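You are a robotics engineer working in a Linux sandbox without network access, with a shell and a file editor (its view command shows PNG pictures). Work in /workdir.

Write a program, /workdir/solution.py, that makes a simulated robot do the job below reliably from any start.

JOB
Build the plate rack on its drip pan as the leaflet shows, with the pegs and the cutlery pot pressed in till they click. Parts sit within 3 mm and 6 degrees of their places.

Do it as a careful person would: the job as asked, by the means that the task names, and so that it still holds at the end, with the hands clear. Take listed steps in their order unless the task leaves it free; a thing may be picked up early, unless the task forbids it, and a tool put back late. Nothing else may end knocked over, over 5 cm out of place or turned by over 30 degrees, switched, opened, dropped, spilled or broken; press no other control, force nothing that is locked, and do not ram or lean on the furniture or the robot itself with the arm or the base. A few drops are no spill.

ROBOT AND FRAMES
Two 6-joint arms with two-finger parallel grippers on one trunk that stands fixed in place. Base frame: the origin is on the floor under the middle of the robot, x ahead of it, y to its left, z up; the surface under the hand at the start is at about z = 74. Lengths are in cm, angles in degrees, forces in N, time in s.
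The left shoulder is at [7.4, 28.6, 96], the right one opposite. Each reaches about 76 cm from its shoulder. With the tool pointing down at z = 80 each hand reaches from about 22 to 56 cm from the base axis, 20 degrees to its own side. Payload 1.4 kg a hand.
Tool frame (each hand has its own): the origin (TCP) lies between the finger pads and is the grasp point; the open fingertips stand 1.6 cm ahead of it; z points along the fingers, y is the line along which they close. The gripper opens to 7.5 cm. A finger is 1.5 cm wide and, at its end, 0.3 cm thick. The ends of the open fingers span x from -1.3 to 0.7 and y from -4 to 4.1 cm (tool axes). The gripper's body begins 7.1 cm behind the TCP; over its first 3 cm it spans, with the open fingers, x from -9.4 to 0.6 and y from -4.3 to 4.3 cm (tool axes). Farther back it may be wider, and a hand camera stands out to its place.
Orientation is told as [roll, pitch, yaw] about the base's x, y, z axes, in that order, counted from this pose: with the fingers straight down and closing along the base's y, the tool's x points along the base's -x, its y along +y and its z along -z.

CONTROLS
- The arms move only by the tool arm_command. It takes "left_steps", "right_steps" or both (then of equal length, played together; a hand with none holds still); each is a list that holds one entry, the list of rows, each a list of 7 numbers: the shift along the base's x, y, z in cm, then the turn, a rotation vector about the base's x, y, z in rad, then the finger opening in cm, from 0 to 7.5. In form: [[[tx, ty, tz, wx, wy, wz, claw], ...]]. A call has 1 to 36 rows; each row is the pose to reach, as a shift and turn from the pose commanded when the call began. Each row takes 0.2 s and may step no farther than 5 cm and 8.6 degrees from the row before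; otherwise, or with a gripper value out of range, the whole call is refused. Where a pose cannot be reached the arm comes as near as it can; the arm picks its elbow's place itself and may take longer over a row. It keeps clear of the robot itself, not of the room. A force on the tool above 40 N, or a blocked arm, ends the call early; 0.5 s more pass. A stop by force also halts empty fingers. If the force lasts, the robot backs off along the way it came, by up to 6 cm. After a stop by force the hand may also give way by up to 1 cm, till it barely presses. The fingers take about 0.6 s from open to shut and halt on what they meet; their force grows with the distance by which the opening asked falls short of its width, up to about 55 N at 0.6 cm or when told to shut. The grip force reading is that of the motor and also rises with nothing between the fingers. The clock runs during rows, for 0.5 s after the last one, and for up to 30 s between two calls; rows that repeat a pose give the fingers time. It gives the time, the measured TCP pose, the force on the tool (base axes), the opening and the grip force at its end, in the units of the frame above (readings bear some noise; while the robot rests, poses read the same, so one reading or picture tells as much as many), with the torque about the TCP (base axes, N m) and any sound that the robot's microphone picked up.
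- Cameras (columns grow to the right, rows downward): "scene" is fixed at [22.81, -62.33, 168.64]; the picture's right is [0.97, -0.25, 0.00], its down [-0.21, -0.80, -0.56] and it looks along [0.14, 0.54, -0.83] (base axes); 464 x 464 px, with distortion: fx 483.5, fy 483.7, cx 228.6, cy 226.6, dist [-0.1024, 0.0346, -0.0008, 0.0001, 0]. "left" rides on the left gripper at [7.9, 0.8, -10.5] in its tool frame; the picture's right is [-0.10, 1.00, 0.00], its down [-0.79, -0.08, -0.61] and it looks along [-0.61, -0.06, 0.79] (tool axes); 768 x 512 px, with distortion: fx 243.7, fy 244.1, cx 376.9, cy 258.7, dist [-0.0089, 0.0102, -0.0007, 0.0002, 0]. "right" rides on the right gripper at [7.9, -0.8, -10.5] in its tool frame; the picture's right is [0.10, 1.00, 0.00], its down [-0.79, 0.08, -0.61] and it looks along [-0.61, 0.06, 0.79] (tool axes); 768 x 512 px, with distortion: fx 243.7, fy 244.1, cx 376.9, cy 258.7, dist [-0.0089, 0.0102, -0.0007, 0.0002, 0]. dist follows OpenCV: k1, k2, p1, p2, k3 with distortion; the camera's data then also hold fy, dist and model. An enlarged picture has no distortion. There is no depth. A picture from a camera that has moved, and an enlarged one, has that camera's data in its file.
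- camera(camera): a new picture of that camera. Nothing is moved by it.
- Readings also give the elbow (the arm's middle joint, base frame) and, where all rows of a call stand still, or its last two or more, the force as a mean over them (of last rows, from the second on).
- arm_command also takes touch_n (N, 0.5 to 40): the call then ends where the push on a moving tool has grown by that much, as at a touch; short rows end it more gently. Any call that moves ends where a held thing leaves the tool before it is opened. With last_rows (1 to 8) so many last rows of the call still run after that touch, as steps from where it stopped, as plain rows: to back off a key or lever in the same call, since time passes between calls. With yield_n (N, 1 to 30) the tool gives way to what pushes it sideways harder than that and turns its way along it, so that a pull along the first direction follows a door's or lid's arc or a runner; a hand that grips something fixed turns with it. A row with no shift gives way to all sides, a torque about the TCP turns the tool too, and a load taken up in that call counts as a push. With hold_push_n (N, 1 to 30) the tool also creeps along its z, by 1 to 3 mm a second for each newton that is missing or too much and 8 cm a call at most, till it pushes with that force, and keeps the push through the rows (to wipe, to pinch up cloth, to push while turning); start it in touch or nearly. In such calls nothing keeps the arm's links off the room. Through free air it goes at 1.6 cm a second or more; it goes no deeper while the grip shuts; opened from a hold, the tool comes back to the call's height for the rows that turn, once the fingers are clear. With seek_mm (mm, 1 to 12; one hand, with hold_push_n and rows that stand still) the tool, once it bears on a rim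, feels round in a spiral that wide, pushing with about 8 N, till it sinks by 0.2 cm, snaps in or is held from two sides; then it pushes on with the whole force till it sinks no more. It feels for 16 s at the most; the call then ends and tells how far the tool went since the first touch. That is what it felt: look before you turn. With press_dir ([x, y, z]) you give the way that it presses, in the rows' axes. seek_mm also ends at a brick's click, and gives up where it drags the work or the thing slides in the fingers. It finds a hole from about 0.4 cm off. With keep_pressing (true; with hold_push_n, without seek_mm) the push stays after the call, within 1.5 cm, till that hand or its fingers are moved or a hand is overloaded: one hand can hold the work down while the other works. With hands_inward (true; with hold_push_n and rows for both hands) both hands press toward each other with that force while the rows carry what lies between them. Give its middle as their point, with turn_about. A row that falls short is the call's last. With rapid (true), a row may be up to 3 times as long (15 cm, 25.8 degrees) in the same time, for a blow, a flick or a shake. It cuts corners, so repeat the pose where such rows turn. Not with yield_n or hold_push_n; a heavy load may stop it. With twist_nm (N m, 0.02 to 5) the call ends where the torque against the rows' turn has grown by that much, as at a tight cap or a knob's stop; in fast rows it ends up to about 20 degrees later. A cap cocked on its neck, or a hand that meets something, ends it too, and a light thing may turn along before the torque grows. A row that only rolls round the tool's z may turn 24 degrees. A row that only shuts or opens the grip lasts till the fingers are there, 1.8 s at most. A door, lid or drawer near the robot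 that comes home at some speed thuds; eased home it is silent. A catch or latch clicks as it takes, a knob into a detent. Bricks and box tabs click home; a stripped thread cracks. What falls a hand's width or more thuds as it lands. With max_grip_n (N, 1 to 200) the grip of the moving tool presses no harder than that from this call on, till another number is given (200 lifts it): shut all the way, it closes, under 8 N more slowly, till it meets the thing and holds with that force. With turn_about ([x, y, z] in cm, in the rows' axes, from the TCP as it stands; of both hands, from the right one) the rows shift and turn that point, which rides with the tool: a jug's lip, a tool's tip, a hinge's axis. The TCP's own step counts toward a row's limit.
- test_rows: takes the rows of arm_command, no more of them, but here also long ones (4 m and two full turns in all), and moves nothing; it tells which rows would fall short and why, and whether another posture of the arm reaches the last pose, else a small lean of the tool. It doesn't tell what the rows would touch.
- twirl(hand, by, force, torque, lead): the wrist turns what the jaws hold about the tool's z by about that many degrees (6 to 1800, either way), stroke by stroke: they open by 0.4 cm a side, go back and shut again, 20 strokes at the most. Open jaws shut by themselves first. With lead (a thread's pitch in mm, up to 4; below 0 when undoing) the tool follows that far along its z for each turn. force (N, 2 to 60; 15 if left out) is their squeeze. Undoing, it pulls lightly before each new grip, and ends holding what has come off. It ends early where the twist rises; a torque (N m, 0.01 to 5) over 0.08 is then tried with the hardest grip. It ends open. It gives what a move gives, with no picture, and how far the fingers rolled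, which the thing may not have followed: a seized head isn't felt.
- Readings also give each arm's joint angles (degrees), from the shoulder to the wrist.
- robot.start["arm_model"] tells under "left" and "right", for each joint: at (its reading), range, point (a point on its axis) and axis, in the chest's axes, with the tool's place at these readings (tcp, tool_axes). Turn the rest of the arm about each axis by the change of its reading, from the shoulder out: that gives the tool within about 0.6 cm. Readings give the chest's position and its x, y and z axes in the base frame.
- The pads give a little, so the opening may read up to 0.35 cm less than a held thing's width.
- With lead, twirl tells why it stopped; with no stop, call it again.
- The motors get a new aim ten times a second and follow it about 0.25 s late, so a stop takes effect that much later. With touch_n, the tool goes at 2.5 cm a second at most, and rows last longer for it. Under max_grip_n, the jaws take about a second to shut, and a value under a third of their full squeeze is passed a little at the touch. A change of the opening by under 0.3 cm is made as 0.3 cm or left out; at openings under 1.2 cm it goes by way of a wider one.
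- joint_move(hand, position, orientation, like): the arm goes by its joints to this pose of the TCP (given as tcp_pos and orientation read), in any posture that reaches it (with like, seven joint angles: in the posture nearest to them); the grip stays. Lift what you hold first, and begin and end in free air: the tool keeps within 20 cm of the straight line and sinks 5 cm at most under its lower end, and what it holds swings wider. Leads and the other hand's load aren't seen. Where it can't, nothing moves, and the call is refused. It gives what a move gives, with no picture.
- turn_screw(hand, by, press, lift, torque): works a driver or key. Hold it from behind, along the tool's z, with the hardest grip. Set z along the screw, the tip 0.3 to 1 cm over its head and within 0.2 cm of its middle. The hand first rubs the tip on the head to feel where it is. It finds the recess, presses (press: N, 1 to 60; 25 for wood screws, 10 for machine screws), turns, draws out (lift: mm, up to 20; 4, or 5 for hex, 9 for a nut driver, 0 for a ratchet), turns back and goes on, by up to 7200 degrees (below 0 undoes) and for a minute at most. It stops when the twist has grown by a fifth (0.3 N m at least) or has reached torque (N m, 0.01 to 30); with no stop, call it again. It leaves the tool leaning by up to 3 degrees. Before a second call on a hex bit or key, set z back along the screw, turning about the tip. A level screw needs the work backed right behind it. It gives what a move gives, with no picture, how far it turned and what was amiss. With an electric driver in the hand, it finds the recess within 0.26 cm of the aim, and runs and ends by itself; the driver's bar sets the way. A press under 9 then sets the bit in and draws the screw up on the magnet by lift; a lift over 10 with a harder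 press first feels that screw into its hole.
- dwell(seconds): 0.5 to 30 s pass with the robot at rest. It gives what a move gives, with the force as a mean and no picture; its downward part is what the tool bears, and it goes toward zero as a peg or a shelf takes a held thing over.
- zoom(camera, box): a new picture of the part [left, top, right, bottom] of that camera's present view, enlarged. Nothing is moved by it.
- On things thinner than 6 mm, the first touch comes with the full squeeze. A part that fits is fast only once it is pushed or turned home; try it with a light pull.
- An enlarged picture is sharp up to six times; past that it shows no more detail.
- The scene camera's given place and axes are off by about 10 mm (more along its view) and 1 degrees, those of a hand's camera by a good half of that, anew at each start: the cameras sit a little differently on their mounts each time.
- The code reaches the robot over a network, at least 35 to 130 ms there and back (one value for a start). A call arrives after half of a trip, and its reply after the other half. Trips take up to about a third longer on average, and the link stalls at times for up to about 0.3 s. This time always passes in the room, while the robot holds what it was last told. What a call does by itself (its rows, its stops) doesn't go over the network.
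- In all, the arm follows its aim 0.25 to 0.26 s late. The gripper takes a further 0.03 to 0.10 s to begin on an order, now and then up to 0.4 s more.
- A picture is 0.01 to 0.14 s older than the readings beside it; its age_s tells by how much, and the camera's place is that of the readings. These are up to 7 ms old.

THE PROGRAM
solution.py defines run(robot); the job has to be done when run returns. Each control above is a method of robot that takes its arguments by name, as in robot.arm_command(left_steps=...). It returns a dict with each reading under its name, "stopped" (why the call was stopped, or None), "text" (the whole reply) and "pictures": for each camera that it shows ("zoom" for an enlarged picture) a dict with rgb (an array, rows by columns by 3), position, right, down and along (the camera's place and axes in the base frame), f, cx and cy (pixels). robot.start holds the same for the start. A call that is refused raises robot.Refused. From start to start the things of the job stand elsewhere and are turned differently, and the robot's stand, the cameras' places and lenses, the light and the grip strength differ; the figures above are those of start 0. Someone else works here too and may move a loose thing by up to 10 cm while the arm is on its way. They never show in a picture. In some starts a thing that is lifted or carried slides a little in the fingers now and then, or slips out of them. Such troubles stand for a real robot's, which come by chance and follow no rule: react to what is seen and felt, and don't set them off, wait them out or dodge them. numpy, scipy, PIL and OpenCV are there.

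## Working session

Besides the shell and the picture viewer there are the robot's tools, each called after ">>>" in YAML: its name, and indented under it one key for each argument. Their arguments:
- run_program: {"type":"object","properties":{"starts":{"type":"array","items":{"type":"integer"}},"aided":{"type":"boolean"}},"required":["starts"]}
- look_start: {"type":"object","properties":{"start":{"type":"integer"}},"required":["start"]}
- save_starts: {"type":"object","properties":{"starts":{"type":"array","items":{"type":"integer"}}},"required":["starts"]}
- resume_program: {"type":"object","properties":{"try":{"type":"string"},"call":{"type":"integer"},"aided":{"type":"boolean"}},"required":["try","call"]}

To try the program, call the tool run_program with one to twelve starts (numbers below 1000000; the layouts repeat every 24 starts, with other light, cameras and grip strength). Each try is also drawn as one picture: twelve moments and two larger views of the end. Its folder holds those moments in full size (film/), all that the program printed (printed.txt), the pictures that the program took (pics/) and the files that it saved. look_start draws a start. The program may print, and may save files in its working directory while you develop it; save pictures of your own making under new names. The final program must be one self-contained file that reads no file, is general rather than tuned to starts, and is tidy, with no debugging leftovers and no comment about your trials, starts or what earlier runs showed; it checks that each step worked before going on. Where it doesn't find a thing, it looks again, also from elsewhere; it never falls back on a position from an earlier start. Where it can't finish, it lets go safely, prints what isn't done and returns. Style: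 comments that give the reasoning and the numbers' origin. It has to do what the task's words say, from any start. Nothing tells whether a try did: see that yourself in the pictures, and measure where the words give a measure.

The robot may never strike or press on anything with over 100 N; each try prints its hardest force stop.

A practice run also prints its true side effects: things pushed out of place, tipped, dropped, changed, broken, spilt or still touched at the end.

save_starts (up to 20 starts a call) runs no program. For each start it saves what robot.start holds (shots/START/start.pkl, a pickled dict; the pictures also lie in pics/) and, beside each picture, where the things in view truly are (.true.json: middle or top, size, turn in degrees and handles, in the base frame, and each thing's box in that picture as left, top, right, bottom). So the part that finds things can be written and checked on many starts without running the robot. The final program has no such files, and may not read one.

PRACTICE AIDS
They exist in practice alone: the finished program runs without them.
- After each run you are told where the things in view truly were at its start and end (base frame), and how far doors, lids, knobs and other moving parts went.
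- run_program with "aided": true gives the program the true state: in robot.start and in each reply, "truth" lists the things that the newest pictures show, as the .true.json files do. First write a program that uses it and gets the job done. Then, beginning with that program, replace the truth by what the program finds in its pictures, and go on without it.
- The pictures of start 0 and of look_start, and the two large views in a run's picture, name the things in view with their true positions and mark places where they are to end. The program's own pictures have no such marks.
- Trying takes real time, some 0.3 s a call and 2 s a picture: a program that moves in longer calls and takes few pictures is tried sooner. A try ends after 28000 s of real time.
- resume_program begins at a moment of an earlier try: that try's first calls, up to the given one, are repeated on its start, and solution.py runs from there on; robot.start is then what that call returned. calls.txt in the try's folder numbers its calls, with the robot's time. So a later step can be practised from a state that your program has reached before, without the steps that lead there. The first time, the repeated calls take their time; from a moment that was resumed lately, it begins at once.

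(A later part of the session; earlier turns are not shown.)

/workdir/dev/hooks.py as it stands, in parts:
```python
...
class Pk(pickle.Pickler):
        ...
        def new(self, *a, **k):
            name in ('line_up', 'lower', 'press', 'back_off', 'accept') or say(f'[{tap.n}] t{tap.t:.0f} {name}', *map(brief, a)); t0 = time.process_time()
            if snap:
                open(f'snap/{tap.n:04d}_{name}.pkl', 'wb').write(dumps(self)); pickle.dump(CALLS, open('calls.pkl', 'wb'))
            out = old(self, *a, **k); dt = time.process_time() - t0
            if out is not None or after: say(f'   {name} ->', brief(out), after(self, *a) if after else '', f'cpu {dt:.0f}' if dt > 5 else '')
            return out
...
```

>>> run_program:
  starts: [124,125,126,127,128,129,130,131,132,133,134,135]

```text
start 124: the program ran to its end; ended at 988 s after 668 calls; force stops 0; side effects: none; picture: runs/028_start124/film.png
truly, at the start (base frame, cm): drip pan middle [44.7, 15.5, 74.7], turned -85.0 degrees; rack foot middle [34.0, 36.3, 76.6], turned -89.0 degrees; rack foot middle [33.9, 41.5, 76.6], turned -89.0 degrees; plain rail middle [37.9, 46.9, 75.7], turned 1.0 degrees; plain rail middle [47.8, 70.3, 74.9], turned -2.0 degrees; green rail middle [41.2, 56.9, 75.7], turned 22.0 degrees; long peg middle [53.0, -7.4, 80.7], turned -85.0 degrees; long peg middle [53.5, -13.4, 80.7], turned -85.0 degrees; long peg middle [54.0, -19.4, 80.7], turned -85.0 degrees; long peg middle [54.5, -25.3, 80.7], turned -85.0 degrees; long peg middle [46.8, -7.9, 80.7], turned -85.0 degrees; long peg middle [47.3, -13.9, 80.7], turned -85.0 degrees; long peg middle [47.8, -19.9, 80.7], turned -85.0 degrees; long peg middle [48.3, -25.8, 80.7], turned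 -85.0 degrees; short peg middle [40.5, -8.4, 78.7], turned -85.0 degrees; short peg middle [41.0, -14.4, 78.7], turned -85.0 degrees
truly, at the end (base frame, cm): drip pan middle [44.7, 15.5, 74.7], turned -85.0 degrees; rack foot middle [43.7, 27.4, 76.2], turned -85.0 degrees; rack foot middle [45.8, 3.5, 76.2], turned -85.0 degrees; plain rail middle [51.6, 16.1, 77.5], turned -85.0 degrees; plain rail middle [44.8, 15.4, 77.5], turned -85.0 degrees; green rail middle [38.0, 14.9, 77.5], turned -85.0 degrees; long peg middle [51.4, 18.6, 83.1], turned -53.0 degrees; long peg middle [44.1, 22.9, 83.0], turned -48.0 degrees; long peg middle [44.5, 17.9, 83.1], turned -46.0 degrees; long peg middle [52.3, 8.6, 83.0], turned -55.0 degrees; long peg middle [50.9, 23.6, 83.0], turned -45.0 degrees; long peg middle [51.8, 13.6, 83.0], turned -47.0 degrees; long peg middle [45.4, 7.9, 83.0], turned -65.0 degrees; long peg middle [45.0, 12.9, 83.0], turned -45.0 degrees; short peg middle [37.4, 22.4, 81.0], turned -46.0 degrees; short peg middle [37.8, 17.4, 81.0], turned -59.0 degrees
long peg in hole 4 of the back rail: the long peg did not show where expected
The rack is built.
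end 668 calls 988 s 57 min

start 125: the program ran to its end; ended at 963 s after 691 calls; force stops 0; side effects: none; picture: runs/028_start125/film.png
truly, at the start (base frame, cm): drip pan middle [36.5, 6.0, 74.7], turned -90.0 degrees; rack foot middle [19.0, 9.9, 75.8], turned 162.0 degrees; rack foot middle [29.1, 32.3, 76.6], turned -91.0 degrees; plain rail middle [33.2, 37.6, 75.7], turned -1.0 degrees; plain rail middle [33.3, 43.2, 75.7], turned -1.0 degrees; green rail middle [33.4, 48.8, 75.7], turned -1.0 degrees; long peg middle [47.3, -16.4, 80.7], turned -90.0 degrees; long peg middle [47.3, -22.4, 80.7], turned -90.0 degrees; long peg middle [47.3, -28.4, 80.7], turned -90.0 degrees; long peg middle [47.4, -34.4, 80.7], turned -90.0 degrees; long peg middle [41.1, -16.4, 80.7], turned -90.0 degrees; long peg middle [41.1, -22.4, 80.7], turned -90.0 degrees; long peg middle [41.1, -28.4, 80.7], turned -90.0 degrees; long peg middle [41.2, -34.4, 80.7], turned -90.0 degrees; short peg middle [34.8, -16.5, 78.7], turned -90.0 degrees; short peg middle [34.8, -22.5, 78.7], turned -90.0 degrees
truly, at the end (base frame, cm): drip pan middle [36.5, 6.0, 74.7], turned -90.0 degrees; rack foot middle [36.5, -6.0, 76.2], turned 90.0 degrees; rack foot middle [36.4, 18.0, 76.2], turned -89.0 degrees; plain rail middle [43.2, 6.0, 77.5], turned -90.0 degrees; plain rail middle [36.5, 6.0, 77.5], turned -90.0 degrees; green rail middle [29.6, 5.9, 77.5], turned -90.0 degrees; long peg middle [36.5, -1.5, 83.0], turned -80.0 degrees; long peg middle [36.5, 3.5, 83.0], turned -70.0 degrees; long peg middle [43.2, 8.5, 83.0], turned -50.0 degrees; long peg middle [36.4, 13.5, 83.0], turned -30.0 degrees; long peg middle [43.2, 13.5, 83.1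], turned -60.0 degrees; long peg middle [43.2, -1.5, 83.0], turned -70.0 degrees; long peg middle [43.2, 3.5, 83.1], turned -60.0 degrees; long peg middle [36.4, 8.5, 83.0], turned -50.0 degrees; short peg middle [29.6, 13.4, 81.0], turned -50.0 degrees; short peg middle [29.6, 8.4, 81.1], turned -44.0 degrees
The rack is built.
end 691 calls 963 s 57 min

start 126: the program ran to its end; ended at 1050 s after 759 calls; force stops 0; side effects: none; picture: runs/028_start126/film.png
truly, at the start (base frame, cm): drip pan middle [49.1, 6.5, 74.7], turned -98.0 degrees; rack foot middle [46.0, 27.2, 76.6], turned -90.0 degrees; rack foot middle [46.0, 32.4, 76.6], turned -90.0 degrees; plain rail middle [50.0, 37.8, 75.7], turned 0.0 degrees; plain rail middle [50.0, 43.4, 75.7], turned 0.0 degrees; green rail middle [49.7, 54.5, 74.9], turned 179.0 degrees; long peg middle [63.7, -16.9, 80.7], turned -88.0 degrees; long peg middle [63.9, -22.9, 80.7], turned -88.0 degrees; long peg middle [64.1, -28.9, 80.7], turned -88.0 degrees; long peg middle [64.3, -34.9, 80.7], turned -88.0 degrees; long peg middle [57.5, -17.1, 80.7], turned -88.0 degrees; long peg middle [57.7, -23.1, 80.7], turned -88.0 degrees; long peg middle [57.9, -29.1, 80.7], turned -88.0 degrees; long peg middle [58.1, -35.1, 80.7], turned -88.0 degrees; short peg middle [51.2, -17.3, 78.7], turned -88.0 degrees; short peg middle [51.4, -23.3, 78.7], turned -88.0 degrees
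truly, at the end (base frame, cm): drip pan middle [49.1, 6.5, 74.7], turned -98.0 degrees; rack foot middle [47.5, -5.4, 76.2], turned -98.0 degrees; rack foot middle [51.0, 18.4, 76.2], turned -99.0 degrees; plain rail middle [55.9, 5.5, 77.5], turned -99.0 degrees; plain rail middle [49.3, 6.5, 77.5], turned -99.0 degrees; green rail middle [42.5, 7.5, 77.5], turned -98.0 degrees; long peg middle [50.4, 13.9, 83.1], turned -60.0 degrees; long peg middle [48.9, 4.0, 83.0], turned -59.0 degrees; long peg middle [49.6, 9.0, 83.0], turned -48.0 degrees; long peg middle [48.1, -0.9, 83.0], turned -48.0 degrees; long peg middle [56.3, 8.0, 83.0], turned -59.0 degrees; long peg middle [55.6, 3.0, 83.0], turned -70.0 degrees; long peg middle [57.1, 12.9, 83.0], turned -48.0 degrees; long peg middle [54.8, -1.9, 83.0], turned -48.0 degrees; short peg middle [42.1, 5.0, 81.0], turned -68.0 degrees; short peg middle [42.9, 10.0, 81.0], turned -49.0 degrees
right foot: the left arm stopped: stopped in row 6 (left hand): the held thing left the tool; the commanded pose is now the measured one
The rack is built.
end 759 calls 1050 s 58 min

start 127: the program ran to its end; ended at 1095 s after 762 calls; force stops 0; side effects: none; picture: runs/028_start127/film.png
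truly, at the start (base frame, cm): drip pan middle [49.8, 4.6, 74.7], turned -7.0 degrees; rack foot middle [42.5, 22.8, 76.2], turned -85.0 degrees; rack foot middle [47.2, 56.4, 75.8], turned 70.0 degrees; plain rail middle [55.7, 36.4, 75.7], turned 174.0 degrees; plain rail middle [50.0, 43.4, 75.7], turned 0.0 degrees; green rail middle [50.0, 49.0, 75.7], turned 0.0 degrees; long peg middle [64.0, -18.6, 80.7], turned -91.0 degrees; long peg middle [64.0, -24.6, 80.7], turned -91.0 degrees; long peg middle [63.9, -30.6, 80.7], turned -91.0 degrees; long peg middle [63.8, -36.6, 80.7], turned -91.0 degrees; long peg middle [57.8, -18.6, 80.7], turned -91.0 degrees; long peg middle [57.8, -24.6, 80.7], turned -91.0 degrees; long peg middle [57.7, -30.6, 80.7], turned -91.0 degrees; long peg middle [57.6, -36.6, 80.7], turned -91.0 degrees; short peg middle [51.5, -18.5, 78.7], turned -91.0 degrees; short peg middle [51.5, -24.5, 78.7], turned -91.0 degrees
truly, at the end (base frame, cm): drip pan middle [49.8, 4.6, 74.7], turned -7.0 degrees; rack foot middle [61.7, 3.1, 76.2], turned -7.0 degrees; rack foot middle [37.9, 6.2, 76.2], turned -7.0 degrees; plain rail middle [50.7, 11.4, 77.5], turned 173.0 degrees; plain rail middle [49.9, 4.6, 77.5], turned -7.0 degrees; green rail middle [49.0, -2.1, 77.5], turned -7.0 degrees; long peg middle [42.4, 5.6, 83.0], turned -58.0 degrees; long peg middle [52.3, 4.3, 83.0], turned -68.0 degrees; long peg middle [57.3, 3.7, 83.0], turned -57.0 degrees; long peg middle [47.4, 5.0, 83.0], turned -33.0 degrees; long peg middle [53.2, 11.0, 83.0], turned -61.0 degrees; long peg middle [48.2, 11.7, 83.0], turned -59.0 degrees; long peg middle [58.1, 10.4, 83.0], turned -57.0 degrees; long peg middle [43.2, 12.3, 83.0], turned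 -27.0 degrees; short peg middle [41.5, -1.1, 81.0], turned -71.0 degrees; short peg middle [46.5, -1.8, 81.0], turned -68.0 degrees
right foot: the foot did not show where expected
back rail: the left arm stopped: stopped in row 4 (left hand): the held thing left the tool; the commanded pose is now the measured one
The rack is built.
end 762 calls 1095 s 61 min

start 128: the program ran to its end; ended at 1014 s after 746 calls; force stops 0; side effects: none; picture: runs/028_start128/film.png
truly, at the start (base frame, cm): drip pan middle [50.5, 11.5, 74.7], turned -90.0 degrees; rack foot middle [45.4, 32.3, 76.6], turned -90.0 degrees; rack foot middle [45.4, 37.5, 76.6], turned -90.0 degrees; plain rail middle [49.4, 42.9, 75.7], turned 0.0 degrees; plain rail middle [49.4, 48.5, 75.7], turned 0.0 degrees; green rail middle [49.4, 54.1, 75.7], turned 0.0 degrees; long peg middle [63.5, -12.1, 80.7], turned -91.0 degrees; long peg middle [63.4, -18.1, 80.7], turned -91.0 degrees; long peg middle [63.3, -24.1, 80.7], turned -91.0 degrees; long peg middle [63.2, -30.1, 80.7], turned -91.0 degrees; long peg middle [57.3, -12.1, 80.7], turned -91.0 degrees; long peg middle [57.2, -18.1, 80.7], turned -91.0 degrees; long peg middle [57.1, -24.1, 80.7], turned -91.0 degrees; long peg middle [57.0, -30.1, 80.7], turned -91.0 degrees; short peg middle [51.0, -12.0, 78.7], turned -91.0 degrees; short peg middle [50.9, -18.0, 78.7], turned -91.0 degrees
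truly, at the end (base frame, cm): drip pan middle [50.5, 11.5, 74.7], turned -90.0 degrees; rack foot middle [50.5, 23.5, 76.2], turned -90.0 degrees; rack foot middle [50.5, -0.5, 76.2], turned -90.0 degrees; plain rail middle [57.3, 11.4, 77.5], turned -90.0 degrees; plain rail middle [50.5, 11.5, 77.5], turned -90.0 degrees; green rail middle [43.7, 11.5, 77.5], turned -90.0 degrees; long peg middle [50.5, 4.0, 83.0], turned -69.0 degrees; long peg middle [50.5, 8.9, 83.1], turned -62.0 degrees; long peg middle [50.5, 14.0, 83.0], turned -61.0 degrees; long peg middle [57.3, 13.9, 83.0], turned -50.0 degrees; long peg middle [57.2, 18.9, 83.1], turned -56.0 degrees; long peg middle [50.4, 18.9, 83.1], turned -53.0 degrees; long peg middle [57.2, 3.9, 83.1], turned -72.0 degrees; long peg middle [57.2, 8.9, 83.1], turned -50.0 degrees; short peg middle [43.7, 19.0, 81.0], turned -59.0 degrees; short peg middle [43.6, 8.8, 81.0], turned -57.0 degrees
The rack is built.
end 746 calls 1014 s 59 min

start 129: the program ran to its end; ended at 871 s after 609 calls; force stops 0; side effects: none; picture: runs/028_start129/film.png
truly, at the start (base frame, cm): drip pan middle [42.7, 13.4, 74.7], turned -12.0 degrees; rack foot middle [38.9, 42.1, 76.6], turned -95.0 degrees; rack foot middle [50.9, 33.0, 75.8], turned -96.0 degrees; plain rail middle [43.9, 52.2, 75.7], turned -5.0 degrees; plain rail middle [44.4, 57.8, 75.7], turned -5.0 degrees; green rail middle [50.6, 66.3, 75.4], turned 0.0 degrees; long peg middle [58.5, -9.0, 80.7], turned -92.0 degrees; long peg middle [58.3, -15.0, 80.7], turned -92.0 degrees; long peg middle [58.1, -21.0, 80.7], turned -92.0 degrees; long peg middle [57.8, -27.0, 80.7], turned -92.0 degrees; long peg middle [52.3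, -8.8, 80.7], turned -92.0 degrees; long peg middle [52.1, -14.8, 80.7], turned -92.0 degrees; long peg middle [51.9, -20.8, 80.7], turned -92.0 degrees; long peg middle [51.6, -26.8, 80.7], turned -92.0 degrees; short peg middle [46.0, -8.6, 78.7], turned -92.0 degrees; short peg middle [45.8, -14.6, 78.7], turned -92.0 degrees
truly, at the end (base frame, cm): drip pan middle [42.7, 13.4, 74.7], turned -13.0 degrees; rack foot middle [31.0, 16.1, 76.2], turned 168.0 degrees; rack foot middle [54.5, 10.8, 76.2], turned 168.0 degrees; plain rail middle [44.2, 20.1, 77.5], turned -13.0 degrees; plain rail middle [42.7, 13.4, 77.5], turned -13.0 degrees; green rail middle [41.3, 6.8, 77.5], turned -13.0 degrees; long peg middle [35.4, 15.0, 83.0], turned -50.0 degrees; long peg middle [36.9, 21.7, 83.0], turned -52.0 degrees; long peg middle [46.6, 19.5, 83.0], turned -54.0 degrees; long peg middle [50.0, 11.7, 83.0], turned -43.0 degrees; long peg middle [51.5, 18.5, 83.0], turned -62.0 degrees; long peg middle [41.7, 20.6, 83.1], turned -51.0 degrees; long peg middle [45.1, 12.8, 83.0], turned -53.0 degrees; long peg middle [40.3, 13.9, 83.0], turned -33.0 degrees; short peg middle [43.8, 6.3, 81.0], turned -73.0 degrees; short peg middle [38.9, 7.4, 81.0], turned -60.0 degrees
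The rack is built.
end 609 calls 871 s 53 min

start 130: the program ran to its end; ended at 1015 s after 700 calls; force stops 0; side effects: none; picture: runs/028_start130/film.png
truly, at the start (base frame, cm): drip pan middle [41.3, -4.3, 74.7], turned -93.0 degrees; rack foot middle [37.4, 17.7, 76.6], turned -87.0 degrees; rack foot middle [37.2, 22.9, 76.6], turned -87.0 degrees; plain rail middle [41.0, 28.5, 75.7], turned 3.0 degrees; plain rail middle [40.7, 34.1, 75.7], turned 3.0 degrees; green rail middle [43.6, 47.3, 75.4], turned -26.0 degrees; long peg middle [53.7, -28.8, 80.7], turned -91.0 degrees; long peg middle [53.6, -34.8, 80.7], turned -91.0 degrees; long peg middle [53.5, -40.8, 80.7], turned -91.0 degrees; long peg middle [53.4, -46.8, 80.7], turned -91.0 degrees; long peg middle [47.5, -28.8, 80.7], turned -91.0 degrees; long peg middle [47.4, -34.8, 80.7], turned -91.0 degrees; long peg middle [47.3, -40.7, 80.7], turned -91.0 degrees; long peg middle [47.2, -46.7, 80.7], turned -91.0 degrees; short peg middle [41.2, -28.7, 78.7], turned -91.0 degrees; short peg middle [41.1, -34.7, 78.7], turned -91.0 degrees
truly, at the end (base frame, cm): drip pan middle [41.3, -4.3, 74.7], turned -93.0 degrees; rack foot middle [40.5, -16.3, 76.2], turned -93.0 degrees; rack foot middle [41.8, 7.7, 76.2], turned -93.0 degrees; plain rail middle [41.2, -4.3, 77.5], turned -93.0 degrees; plain rail middle [47.9, -4.7, 77.5], turned -93.0 degrees; green rail middle [34.4, -3.9, 77.5], turned -93.0 degrees; long peg middle [41.6, 3.2, 83.0], turned -43.0 degrees; long peg middle [40.8, -11.8, 83.0], turned -52.0 degrees; long peg middle [41.3, -1.8, 83.0], turned -52.0 degrees; long peg middle [41.1, -6.8, 83.0], turned -44.0 degrees; long peg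 middle [48.3, 2.8, 83.0], turned -53.0 degrees; long peg middle [48.1, -2.2, 83.0], turned -52.0 degrees; long peg middle [47.5, -12.1, 83.0], turned -52.0 degrees; long peg middle [47.8, -7.2, 83.0], turned -44.0 degrees; short peg middle [34.6, -1.4, 81.0], turned -43.0 degrees; short peg middle [34.8, 3.6, 81.0], turned -23.0 degrees
The rack is built.
end 700 calls 1015 s 59 min

start 131: the program ran to its end; ended at 985 s after 713 calls; force stops 0; side effects: none; picture: runs/028_start131/film.png
truly, at the start (base frame, cm): drip pan middle [48.7, 10.0, 74.7], turned -90.0 degrees; rack foot middle [41.0, 32.2, 76.6], turned -90.0 degrees; rack foot middle [58.5, 63.0, 75.8], turned -95.0 degrees; plain rail middle [49.1, 38.1, 75.7], turned 3.0 degrees; plain rail middle [56.5, 46.7, 75.7], turned -168.0 degrees; green rail middle [45.0, 54.0, 75.7], turned 0.0 degrees; long peg middle [57.5, -12.0, 80.7], turned -90.0 degrees; long peg middle [57.5, -18.0, 80.7], turned -90.0 degrees; long peg middle [57.5, -24.0, 80.7], turned -90.0 degrees; long peg middle [57.5, -30.0, 80.7], turned -90.0 degrees; long peg middle [51.3, -12.0, 80.7], turned -90.0 degrees; long peg middle [51.3, -18.0, 80.7], turned -90.0 degrees; long peg middle [51.3, -24.0, 80.7], turned -90.0 degrees; long peg middle [51.3, -30.0, 80.7], turned -90.0 degrees; short peg middle [45.0, -12.0, 78.7], turned -90.0 degrees; short peg middle [45.0, -18.0, 78.7], turned -90.0 degrees
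truly, at the end (base frame, cm): drip pan middle [48.7, 10.0, 74.7], turned -90.0 degrees; rack foot middle [48.7, 21.9, 76.2], turned -90.0 degrees; rack foot middle [48.9, -2.1, 76.2], turned -90.0 degrees; plain rail middle [55.6, 9.9, 77.5], turned -90.0 degrees; plain rail middle [48.8, 9.9, 77.5], turned 90.0 degrees; green rail middle [42.0, 9.8, 77.5], turned -90.0 degrees; long peg middle [48.7, 12.4, 83.0], turned -67.0 degrees; long peg middle [55.6, 12.4, 83.0], turned -60.0 degrees; long peg middle [48.7, 17.4, 83.1], turned -50.0 degrees; long peg middle [55.6, 7.4, 83.0], turned -49.0 degrees; long peg middle [55.5, 17.4, 83.0], turned -69.0 degrees; long peg middle [48.8, 7.4, 83.0], turned -60.0 degrees; long peg middle [48.8, 2.4, 83.0], turned -70.0 degrees; long peg middle [55.6, 2.4, 83.0], turned -59.0 degrees; short peg middle [41.9, 17.3, 81.1], turned -61.0 degrees; short peg middle [42.0, 7.3, 81.0], turned -68.0 degrees
The rack is built.
end 713 calls 985 s 59 min

start 132: the program ran to its end; ended at 972 s after 657 calls; force stops 0; side effects: none; picture: runs/028_start132/film.png
truly, at the start (base frame, cm): drip pan middle [36.6, 5.3, 74.7], turned 84.0 degrees; rack foot middle [37.3, 27.1, 76.6], turned -89.0 degrees; rack foot middle [37.3, 32.3, 76.6], turned -89.0 degrees; plain rail middle [41.2, 37.8, 75.7], turned 1.0 degrees; plain rail middle [41.2, 43.4, 75.7], turned 1.0 degrees; green rail middle [43.1, 55.4, 75.4], turned 153.0 degrees; long peg middle [54.0, -17.3, 80.7], turned -89.0 degrees; long peg middle [54.1, -23.3, 80.7], turned -89.0 degrees; long peg middle [54.1, -29.3, 80.7], turned -89.0 degrees; long peg middle [54.2, -35.3, 80.7], turned -89.0 degrees; long peg middle [47.8, -17.3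, 80.7], turned -89.0 degrees; long peg middle [47.9, -23.3, 80.7], turned -89.0 degrees; long peg middle [47.9, -29.3, 80.7], turned -89.0 degrees; long peg middle [48.0, -35.3, 80.7], turned -89.0 degrees; short peg middle [41.5, -17.4, 78.7], turned -89.0 degrees; short peg middle [41.6, -23.4, 78.7], turned -89.0 degrees
truly, at the end (base frame, cm): drip pan middle [36.6, 5.3, 74.7], turned 83.0 degrees; rack foot middle [35.4, -6.6, 76.2], turned -96.0 degrees; rack foot middle [38.1, 17.3, 76.2], turned -96.0 degrees; plain rail middle [43.5, 4.6, 77.5], turned -96.0 degrees; plain rail middle [36.8, 5.3, 77.5], turned -96.0 degrees; green rail middle [30.0, 6.1, 77.5], turned -97.0 degrees; long peg middle [37.6, 12.8, 83.0], turned -46.0 degrees; long peg middle [35.9, -2.1, 83.0], turned -67.0 degrees; long peg middle [36.5, 2.9, 83.0], turned -46.0 degrees; long peg middle [44.3, 12.1, 83.0], turned -35.0 degrees; long peg middle [42.7, -2.8, 83.0], turned -78.0 degrees; long peg middle [37.0, 7.8, 83.0], turned -46.0 degrees; long peg middle [43.2, 2.1, 83.0], turned -56.0 degrees; long peg middle [43.8, 7.1, 83.0], turned -36.0 degrees; short peg middle [29.7, 3.6, 81.0], turned -56.0 degrees; short peg middle [30.3, 8.6, 81.0], turned -46.0 degrees
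The rack is built.
end 657 calls 972 s 57 min

start 133: the program ran to its end; ended at 1304 s after 866 calls; force stops 0; side effects: none; picture: runs/028_start133/film.png
truly, at the start (base frame, cm): drip pan middle [47.0, 9.8, 74.7], turned -177.0 degrees; rack foot middle [46.0, 30.4, 76.6], turned -91.0 degrees; rack foot middle [46.2, 35.6, 76.6], turned -91.0 degrees; plain rail middle [50.3, 40.9, 75.7], turned -1.0 degrees; plain rail middle [44.8, 54.2, 75.7], turned -172.0 degrees; green rail middle [53.9, 63.8, 74.9], turned 172.0 degrees; long peg middle [63.2, -13.6, 80.7], turned -92.0 degrees; long peg middle [62.9, -19.6, 80.7], turned -92.0 degrees; long peg middle [62.7, -25.5, 80.7], turned -92.0 degrees; long peg middle [62.4, -31.5, 80.7], turned -92.0 degrees; long peg middle [57.0, -13.3, 80.7], turned -92.0 degrees; long peg middle [56.7, -19.3, 80.7], turned -92.0 degrees; long peg middle [56.5, -25.3, 80.7], turned -92.0 degrees; long peg middle [56.2, -31.3, 80.7], turned -92.0 degrees; short peg middle [50.7, -13.0, 78.7], turned -92.0 degrees; short peg middle [50.4, -19.0, 78.7], turned -92.0 degrees
truly, at the end (base frame, cm): drip pan middle [47.0, 9.8, 74.7], turned -177.0 degrees; rack foot middle [35.1, 9.3, 76.2], turned -177.0 degrees; rack foot middle [59.1, 10.3, 76.2], turned -177.0 degrees; plain rail middle [46.7, 16.6, 77.5], turned 2.0 degrees; plain rail middle [47.1, 9.8, 77.5], turned -178.0 degrees; green rail middle [47.5, 3.0, 77.5], turned 2.0 degrees; long peg middle [39.6, 9.4, 83.0], turned -67.0 degrees; long peg middle [54.6, 10.1, 83.0], turned -58.0 degrees; long peg middle [44.6, 9.7, 83.0], turned -47.0 degrees; long peg middle [49.2, 16.7, 83.0], turned -47.0 degrees; long peg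 middle [54.2, 16.9, 83.0], turned -66.0 degrees; long peg middle [44.3, 16.5, 83.0], turned -49.0 degrees; long peg middle [49.6, 9.9, 83.0], turned -58.0 degrees; long peg middle [39.3, 16.2, 83.0], turned -37.0 degrees; short peg middle [50.0, 3.1, 81.0], turned -77.0 degrees; short peg middle [45.0, 2.9, 81.0], turned -68.0 degrees
middle rail: the plain rail did not show where expected
middle rail: the left arm stopped: stopped in row 1 (left hand): the held thing left the tool; the commanded pose is now the measured one
middle rail: the left arm stopped: stopped in row 4 (left hand): the held thing left the tool; the commanded pose is now the measured one
long peg in hole 3 of the back rail: the long peg did not show where expected
The rack is built.
end 866 calls 1304 s 67 min

start 134: the program ran to its end; ended at 960 s after 623 calls; force stops 0; side effects: none; picture: runs/028_start134/film.png
truly, at the start (base frame, cm): drip pan middle [43.8, -0.1, 74.7], turned -89.0 degrees; rack foot middle [42.1, 21.8, 76.6], turned -85.0 degrees; rack foot middle [35.0, 27.7, 76.6], turned -93.0 degrees; plain rail middle [35.0, 33.1, 75.7], turned -4.0 degrees; plain rail middle [39.6, 38.4, 75.7], turned -3.0 degrees; green rail middle [37.0, 47.6, 75.5], turned -20.0 degrees; long peg middle [53.2, -22.3, 80.7], turned -87.0 degrees; long peg middle [53.5, -28.3, 80.7], turned -87.0 degrees; long peg middle [53.8, -34.3, 80.7], turned -87.0 degrees; long peg middle [54.1, -40.3, 80.7], turned -87.0 degrees; long peg middle [47.0, -22.6, 80.7], turned -87.0 degrees; long peg middle [47.3, -28.6, 80.7], turned -87.0 degrees; long peg middle [47.6, -34.5, 80.7], turned -87.0 degrees; long peg middle [47.9, -40.5, 80.7], turned -87.0 degrees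; short peg middle [40.7, -22.9, 78.7], turned -87.0 degrees; short peg middle [41.0, -28.8, 78.7], turned -87.0 degrees
truly, at the end (base frame, cm): drip pan middle [43.8, -0.1, 74.7], turned -89.0 degrees; rack foot middle [44.1, -12.1, 76.2], turned -89.0 degrees; rack foot middle [43.6, 11.9, 76.2], turned -89.0 degrees; plain rail middle [43.9, -0.1, 77.5], turned -89.0 degrees; plain rail middle [50.7, 0.0, 77.5], turned -89.0 degrees; green rail middle [37.0, -0.2, 77.5], turned -89.0 degrees; long peg middle [43.9, -2.6, 83.0], turned -69.0 degrees; long peg middle [50.6, 7.5, 83.0], turned -49.0 degrees; long peg middle [43.8, 2.4, 83.0], turned -47.0 degrees; long peg middle [44.0, -7.6, 83.0], turned -39.0 degrees; long peg middle [50.8, -7.5, 83.0], turned -69.0 degrees; long peg middle [50.7, -2.5, 83.0], turned -59.0 degrees; long peg middle [50.6, 2.5, 83.0], turned -48.0 degrees; long peg middle [43.7, 7.4, 83.0], turned -20.0 degrees; short peg middle [37.0, 2.3, 81.0], turned -50.0 degrees; short peg middle [36.9, 7.3, 81.0], turned -29.0 degrees
The rack is built.
end 623 calls 960 s 56 min

start 135: the program ran to its end; ended at 982 s after 656 calls; force stops 0; side effects: none; picture: runs/028_start135/film.png
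truly, at the start (base frame, cm): drip pan middle [37.9, -2.8, 74.7], turned -1.0 degrees; rack foot middle [36.4, 20.9, 76.5], turned -73.0 degrees; rack foot middle [33.8, 29.1, 76.6], turned -91.0 degrees; plain rail middle [37.9, 34.5, 75.7], turned -1.0 degrees; plain rail middle [37.9, 40.1, 75.7], turned -1.0 degrees; green rail middle [37.7, 49.5, 75.4], turned -174.0 degrees; long peg middle [54.2, -22.8, 80.7], turned -91.0 degrees; long peg middle [54.0, -28.8, 80.7], turned -91.0 degrees; long peg middle [53.9, -34.8, 80.7], turned -91.0 degrees; long peg middle [53.8, -40.8, 80.7], turned -91.0 degrees; long peg middle [48.0, -22.7, 80.7], turned -91.0 degrees; long peg middle [47.9, -28.7, 80.7], turned -91.0 degrees; long peg middle [47.7, -34.7, 80.7], turned -91.0 degrees; long peg middle [47.6, -40.7, 80.7], turned -91.0 degrees; short peg middle [41.7, -22.5, 78.7], turned -91.0 degrees; short peg middle [41.6, -28.5, 78.7], turned -91.0 degrees
truly, at the end (base frame, cm): drip pan middle [37.9, -2.8, 74.7], turned -1.0 degrees; rack foot middle [50.0, -3.0, 76.2], turned 179.0 degrees; rack foot middle [25.9, -2.6, 76.2], turned 179.0 degrees; plain rail middle [38.0, 4.0, 77.5], turned -1.0 degrees; plain rail middle [38.0, -2.8, 77.5], turned -1.0 degrees; green rail middle [37.8, -9.6, 77.5], turned -1.0 degrees; long peg middle [45.5, -2.9, 83.1], turned -71.0 degrees; long peg middle [40.5, -2.8, 83.0], turned -31.0 degrees; long peg middle [30.5, -2.7, 83.0], turned -31.0 degrees; long peg middle [35.5, -2.7, 83.0], turned -20.0 degrees; long peg middle [45.5, 3.9, 83.0], turned -61.0 degrees; long peg middle [40.5, 4.0, 83.0], turned -31.0 degrees; long peg middle [30.5, 4.1, 83.0], turned -20.0 degrees; long peg middle [35.5, 4.0,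 83.1], turned -21.0 degrees; short peg middle [40.3, -9.6, 81.0], turned -71.0 degrees; short peg middle [35.3, -9.5, 81.0], turned -51.0 degrees
left foot: the left foot is not seated
The rack is built.
end 656 calls 982 s 57 min
```

```bash
cd /workdir; cp -r src tmp/src_028; for d in runs/028*; do echo $d snaps $(grep -c "heard: snap" $d/log.txt) backoffs $(grep -c "back_off" $d/log.txt) pressF $(grep -c "press -> False" $d/log.txt) other-sounds: $(grep "STOP/SOUND" $d/log.txt | grep -v "heard: snap" | cut -c1-90 | tr '\n' ';'); done; python - <<'EOF'
from PIL import Image
import glob
ims=[]
for d in sorted(glob.glob('/workdir/runs/028*')):
    im=Image.open(sorted(glob.glob(d+'/film/*.png'))[-1]).convert('RGB');ims.append(im)
print(ims[0].size)
W,H=ims[0].size
out=Image.new('RGB',(W*4,H*3))
for i,im in enumerate(ims): out.paste(im,(W*(i%4),H*(i//4)))
out.save('/workdir/tmp/a.png')
EOF
```

```text
runs/028_start124 snaps 12 backoffs 3 pressF 0 other-sounds:
runs/028_start125 snaps 12 backoffs 3 pressF 0 other-sounds:
runs/028_start126 snaps 12 backoffs 3 pressF 0 other-sounds: [99] STOP/SOUND stopped in row 6 (left hand): the held thing left the tool; the commande;
runs/028_start127 snaps 11 backoffs 1 pressF 0 other-sounds: [141] STOP/SOUND stopped in row 4 (left hand): the held thing left the tool; the command;
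runs/028_start128 snaps 12 backoffs 5 pressF 1 other-sounds:
runs/028_start129 snaps 12 backoffs 0 pressF 0 other-sounds:
runs/028_start130 snaps 12 backoffs 0 pressF 0 other-sounds:
runs/028_start131 snaps 12 backoffs 2 pressF 0 other-sounds:
runs/028_start132 snaps 12 backoffs 1 pressF 2 other-sounds:
runs/028_start133 snaps 12 backoffs 6 pressF 0 other-sounds: [175] STOP/SOUND stopped in row 1 (left hand): the held thing left the tool; the command; [221] STOP/SOUND stopped in row 4 (left hand): the held thing left the tool; the command;
runs/028_start134 snaps 12 backoffs 0 pressF 0 other-sounds:
runs/028_start135 snaps 12 backoffs 0 pressF 0 other-sounds:
(640, 400)
```

View /workdir/tmp/a.png

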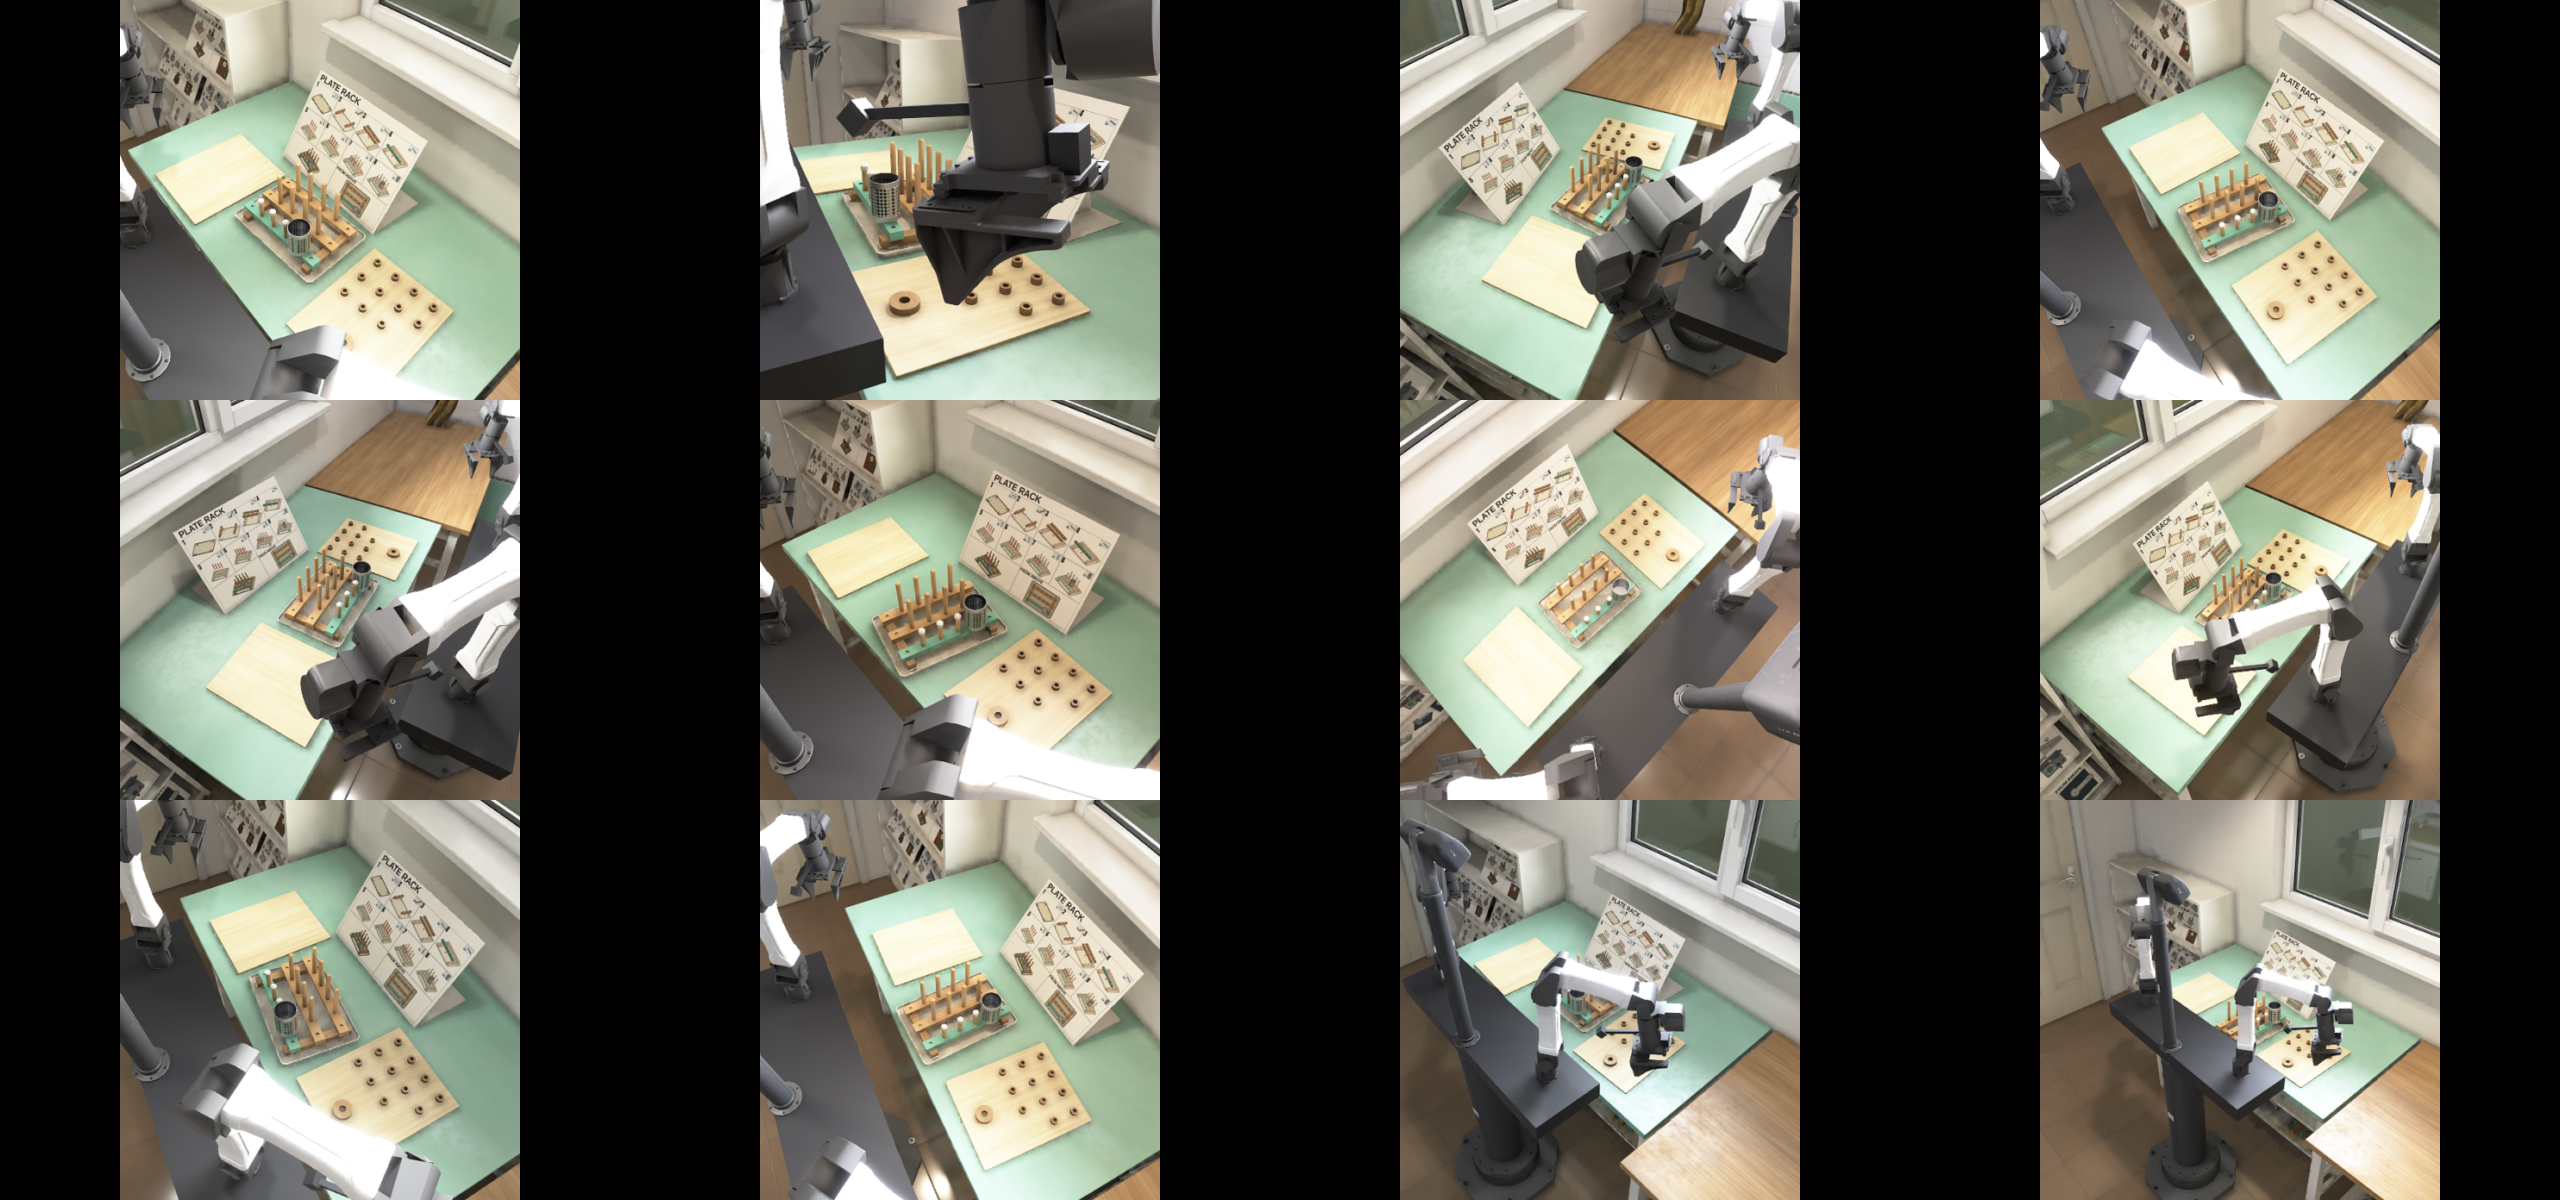

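```bash
cd /workdir; awk '/ fit /{name=$0;sn=0} /heard: snap/{sn=1} /press ->/{print name, sn, $0}' runs/028_start127/log.txt | cut -c1-170; for r in 124 133; do n=$(grep -n "recover the long peg did not" runs/028_start$r/log.txt | head -1 | cut -d: -f1); sed -n "$((n-14)),$((n+26))p" runs/028_start$r/log.txt | grep -v "^  \[.*\] look . $" | cut -c1-180; echo; done
```

```text
[268] t391 fit long peg in hole 4 of the back rail long peg 1    press -> True [[0.08, 0.03, -0.0]] tilt 0.1 F [0.8 0.3 1. ] 
[303] t440 fit long peg in hole 3 of the back rail long peg 1    press -> True [[0.07, -0.07, 0.12]] tilt 0.4 F [-4.6 -4.4 -0.7] 
[344] t497 fit long peg in hole 2 of the back rail long peg 1    press -> True [[0.12, 0.04, 0.04]] tilt 0.1 F [-4.5 -4.3 -0.3] 
[379] t549 fit long peg in hole 1 of the back rail long peg 1    press -> True [[0.06, 0.0, 0.06]] tilt 0.1 F [-3.8 -3.8 -0.3] 
[410] t598 fit long peg in hole 4 of the middle rail long peg 1    press -> True [[0.08, 0.06, 0.02]] tilt 0.2 F [3.  1.6 4.6] 
[442] t648 fit long peg in hole 3 of the middle rail long peg 1    press -> True [[0.02, 0.0, 0.07]] tilt 0.1 F [-2.1 -2.3 -1.8] 
[477] t700 fit long peg in hole 2 of the middle rail long peg 1    press -> True [[0.02, -0.11, -0.07]] tilt 0.1 F [2.2 1.6 0.4] 
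[535] t771 fit long peg in hole 1 of the middle rail long peg 1    press -> True [[-0.01, 0.13, 0.1]] tilt 0.2 F [2.6 2.8 3. ] 
[576] t828 fit short peg in hole 3 of the front rail short peg 1    press -> True [[-0.03, -0.05, 0.05]] tilt 0.3 F [-3.8 -2.  -0.2] 
[619] t885 fit short peg in hole 2 of the front rail short peg 1    press -> True [[0.09, 0.05, 0.11]] tilt 0.3 F [-3.9 -2.2 -0.5] 
[654] t934 fit short peg in hole 1 of the front rail short peg 0    press -> True [[0.14, 0.09, 0.2]] tilt 0.3 F [-2.7 -3.   4.5] 
[715] t1020 fit pot in hole 4 of the front rail pot 1    press -> True [[0.0, -0.01, 0.15]] tilt 0.3 F [ 5.9 -3.1  1.1] 
  [278] STOP/SOUND None ['heard: snap']
  [278] push 13 miss [ 0.12 -0.02 -0.32  0.08 -0.04 -0.03] F [ 0.8 -0.4 10.8]
  [279] steer* [ 0.1  -0.04  0.12] -> [ 0.07 -0.04  0.08] F [-0.3 -0.2  5.2] play -0.01
  [279] push 0 miss [ 0.07 -0.04  0.08 -0.2  -0.41  0.14] F [-0.3 -0.2  5.2]
   press -> True [[0.13, -0.07, 0.08]] tilt 0.5 F [-0.3 -0.2  5.2] 
   fit -> None [[0.13, -0.07, 0.08]] tilt 0.5 F  
[281] t407 fetch long peg in hole 4 of the back rail
[281] t407 choose long peg in hole 4 of the back rail
   choose -> (right long peg [0.  0.  7.5]z[ 0.    0.64 -0.77])  
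[281] t407 pick right long peg [0.  0.  7.5]z[ 0.    0.64 -0.77]
  [284] look r RK+62/70:0.32 pl+82/82:0.06 fo+70/70:0.09 pa+77/81:0.04 st+70/60:0.05 lo+62/43:0.02
  [286] look r st+74/60:0.06
  [289] look r st+68/45:0.05
  [290] look r st+70/54:0.07
[290] t423 recover the long peg did not show where expected
[291] t425 fetch long peg in hole 4 of the back rail
   fetch -> long peg  
[291] t425 fit long peg in hole 4 of the back rail long peg
  [293] look r RK+75/73:0.10 pl+80/81:0.02 pl+79/77:0.03 fo+75/75:0.04 pa+73/73:0.07 lo*+68/55:0.15
[293] t429 post_witness long peg in hole 4 of the back rail long peg
   post_witness -> left [41.1 19.7 88.2]z[ 0.53 -0.55 -0.65] 
  [295] look l RK+80/78:0.10 pl+88/88:0.05 pl+85/78:0.03 fo+67/67:0.06 pa+50/54:0.01 st+73/69:0.02 lo*+67/60:0.15
  [297] look r RK+78/79:0.23 pl+84/90:0.06 pl+80/75:0.03 fo+64/64:0.02 pa+74/81:0.02 lo*+70/59:0.01
  [298] look l RK+79/76:0.05 pl+88/88:0.01 pl+84/78:0.03 fo+54/54:0.04 pa+42/43:0.02 st+72/68:0.02 lo*+74/68:0.05
  [299] steer [-0.13  0.03  0.01] -> [ 0.   -0.11 -0.02] F [-3.6 -2.1 -0.1] play 0.14
  [300] look r RK+78/79:0.21 pl+84/89:0.10 pl+80/76:0.04 fo+73/73:0.03 pa+74/81:0.02 lo*+69/61:0.01
  [301] look l RK+80/77:0.04 pl+88/88:0.01 pl+84/78:0.03 fo+56/56:0.02 pa+43/43:0.01 st+72/68:0.03 lo*+72/65:0.02
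  [302] steer [ 0.1  -0.1   0.13] -> [ 0.06 -0.04  0.01] F [-2.4 -2.2  0. ] play -0.14
  [303] look r RK+78/78:0.06 pl+85/90:0.03 pl+81/75:0.01 fo+63/63:0.01 pa+73/81:0.01 lo*+70/62:0.00
  [304] look l RK+81/77:0.03 pl+88/88:0.02 pl+83/78:0.03 fo+58/58:0.01 pa+46/49:0.01 st+72/68:0.03 lo*+73/66:0.01
  [305] steer [ 0.1  -0.08  0.01] -> [-0.02  0.04  0.01] F [-1.1 -1.2  0.2] play -0.14
  [306] look r RK+79/79:0.02 pl+85/90:0.01 pl+81/76:0.01 fo+68/68:0.02 pa+77/84:0.01 lo*+71/63:0.01
  [307] look l RK+80/77:0.03 pl+88/88:0.02 pl+83/77:0.03 fo+56/56:0.02 pa+42/43:0.01 st+72/68:0.03 lo*+73/65:0.03
   line_up -> None [[-0.01, 0.02, 1.65]] tilt 0.1 F [-1.1 -1.2  0.2] 
  [308] steer* [-0.01  0.03  0.95] -> [-0.02 -0.02  0.08] F [-0.6  0.9  3.4] play 0.01
  [309] steer* [-0.02 -0.02  0.41] -> [0.01 0.01 0.33] F [-5.1 -3.8  3. ] play 0.13
  [310] steer* [0.01 0.01 0.66] -> [0.03 0.01 0.4 ] F [-2.5 -0.8  5.7] play 0.14
  [311] steer* [0.03 0.01 0.73] -> [0.03 0.   0.53] F [-0.8 -0.4  9.2] play 0.09
  [312] look r RK+77/75:0.22 pl+86/89:0.03 pl+79/70:0.02 fo+72/72:0.01 pa+67/76:0.01 lo*+74/62:0.02
  [313] look l RK+79/74:0.10 pl+88/87:0.05 pl+81/72:0.09 fo+68/68:0.02 pa+41/46:0.01 st+72/68:0.05 lo*+65/44:0.04
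   lower -> True [[0.07, 0.05, 0.45]] tilt 0.1 F [-0.8 -0.4  9.2] 

  [404] push 18 miss [ 0.03  0.05 -0.32 -0.48  0.17  0.57] F [ 1.9 -0.7 13.3]
  [405] steer* [ 0.03 -0.    0.01] -> [-0.02  0.04 -0.02] F [-3.   0.4  1.4] play 0.14
  [405] push 0 miss [-0.02  0.04 -0.02 -0.06  0.12  0.11] F [-3.   0.4  1.4]
   press -> True [[-0.03, 0.03, -0.02]] tilt 0.1 F [-3.   0.4  1.4] 
   fit -> None [[-0.03, 0.03, -0.02]] tilt 0.1 F  cpu 7
[407] t602 fetch long peg in hole 3 of the back rail
[407] t602 choose long peg in hole 3 of the back rail
   choose -> (right long peg [0.  0.  7.5]z[ 0.    0.72 -0.69])  cpu 5
[407] t602 pick right long peg [0.  0.  7.5]z[ 0.    0.72 -0.69]
  [410] look r st+72/60:0.09 lo+53/50:0.03
  [412] look r st+76/57:0.08
  [413] steer [-0.12  0.2  -0.15] -> [0.13 0.02 0.01] F [-2.7 -0.2  0.3] play 0.14
  [416] look r st+76/58:0.07
  [417] look r st+74/56:0.12
[417] t622 recover the long peg did not show where expected
[418] t624 fetch long peg in hole 3 of the back rail
   fetch -> long peg  
[418] t624 fit long peg in hole 3 of the back rail long peg
  [420] look r RK+75/67:0.17 pl+81/77:0.08 pl+80/65:0.07 fo+78/78:0.02 pa+69/69:0.02 lo*+76/69:0.01
[420] t631 post_witness long peg in hole 3 of the back rail long peg
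   post_witness -> left [40.7 25.7 86.7]z[ 0.55 -0.53 -0.65] 
  [422] look l RK+79/80:0.19 gr+87/89:0.05 pl+87/88:0.02 pl+81/80:0.02 fo+46/46:0.11 pa+58/60:0.04 st+63/58:0.03 lo*+65/66:0.07
  [424] look r RK+73/59:0.12 pl+81/80:0.06 pl+84/78:0.03 fo+65/65:0.02 pa-32/32:0.02 lo*+78/68:0.01
  [425] look l RK+78/78:0.05 gr+86/88:0.04 pl+84/85:0.03 pl+81/78:0.03 fo+56/56:0.06 pa+58/60:0.02 st+62/57:0.05 lo*+65/58:0.06
  [426] steer [-0.05 -0.25 -0.02] -> [0.12 0.05 0.26] F [-5.2 -6.1 -0.1] play -0.14
  [427] look r RK+79/75:0.05 pl+81/77:0.04 pl+84/80:0.01 fo+65/65:0.01 pa+69/69:0.01 lo*+80/70:0.01
  [428] look l RK+79/78:0.05 gr+87/88:0.04 pl+85/85:0.03 pl+80/78:0.04 fo+50/50:0.04 pa+58/60:0.03 st+63/58:0.05 lo*+62/49:0.06
  [429] steer [0.12 0.07 0.2 ] -> [-0.03 -0.09 -0.27] F [ 2.9  2.5 -0.2] play 0.02
  [430] look r RK+71/54:0.07 pl+77/79:0.03 pl+84/77:0.02 fo+57/57:0.01 pa-21/21:0.02 lo*+74/60:0.00
  [431] look l RK+78/75:0.06 gr+86/88:0.04 pl+84/81:0.03 pl+80/76:0.04 fo+52/52:0.02 pa+56/58:0.03 st+63/58:0.05 lo*+63/51:0.01
  [432] steer [-0.05 -0.11 -0.3 ] -> [ 0.06 -0.04 -0.07] F [ 1.5  3.  -0.8] play 0.14
  [433] look r RK+75/69:0.06 pl+76/78:0.03 pl+85/79:0.02 fo+59/59:0.01 pa+57/57:0.01 lo*+78/68:0.01
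  [434] look l RK+78/77:0.06 gr+83/86:0.04 pl+84/83:0.04 pl+79/76:0.05 fo+42/42:0.02 pa+56/59:0.04 st+62/57:0.06 lo*+63/55:0.03
   line_up -> None [[0.04, -0.02, 1.6]] tilt 0.0 F [ 1.5  3.  -0.8] 
  [435] steer* [ 0.04 -0.02  0.9 ] -> [-0.02 -0.06  0.32] F [-0.3 -0.1  1.2] play -0.03
  [436] steer* [-0.02 -0.06  0.65] -> [-0.   -0.    0.42] F [-1.5 -2.4  2.5] play -0.04
  [437] steer* [-0.   -0.    0.75] -> [-0.01 -0.    0.45] F [1.  1.  3.2] play -0.01
  [438] steer* [-0.01 -0.    0.78] -> [-0.01  0.01  0.64] F [-4.6 -5.2  4.6] play -0.05
  [439] look r RK+79/76:0.19 pl+77/80:0.02 pl+84/75:0.02 fo+63/63:0.03 lo*+80/55:0.02
  [440] look l RK+78/76:0.11 gr+81/82:0.06 pl+83/77:0.06 pl+75/65:0.08 fo+45/45:0.04 pa+55/58:0.05 st+61/56:0.08 lo*+64/61:0.07
   lower -> True [[0.04, 0.05, 0.56]] tilt 0.1 F [-4.6 -5.2  4.6] 
```

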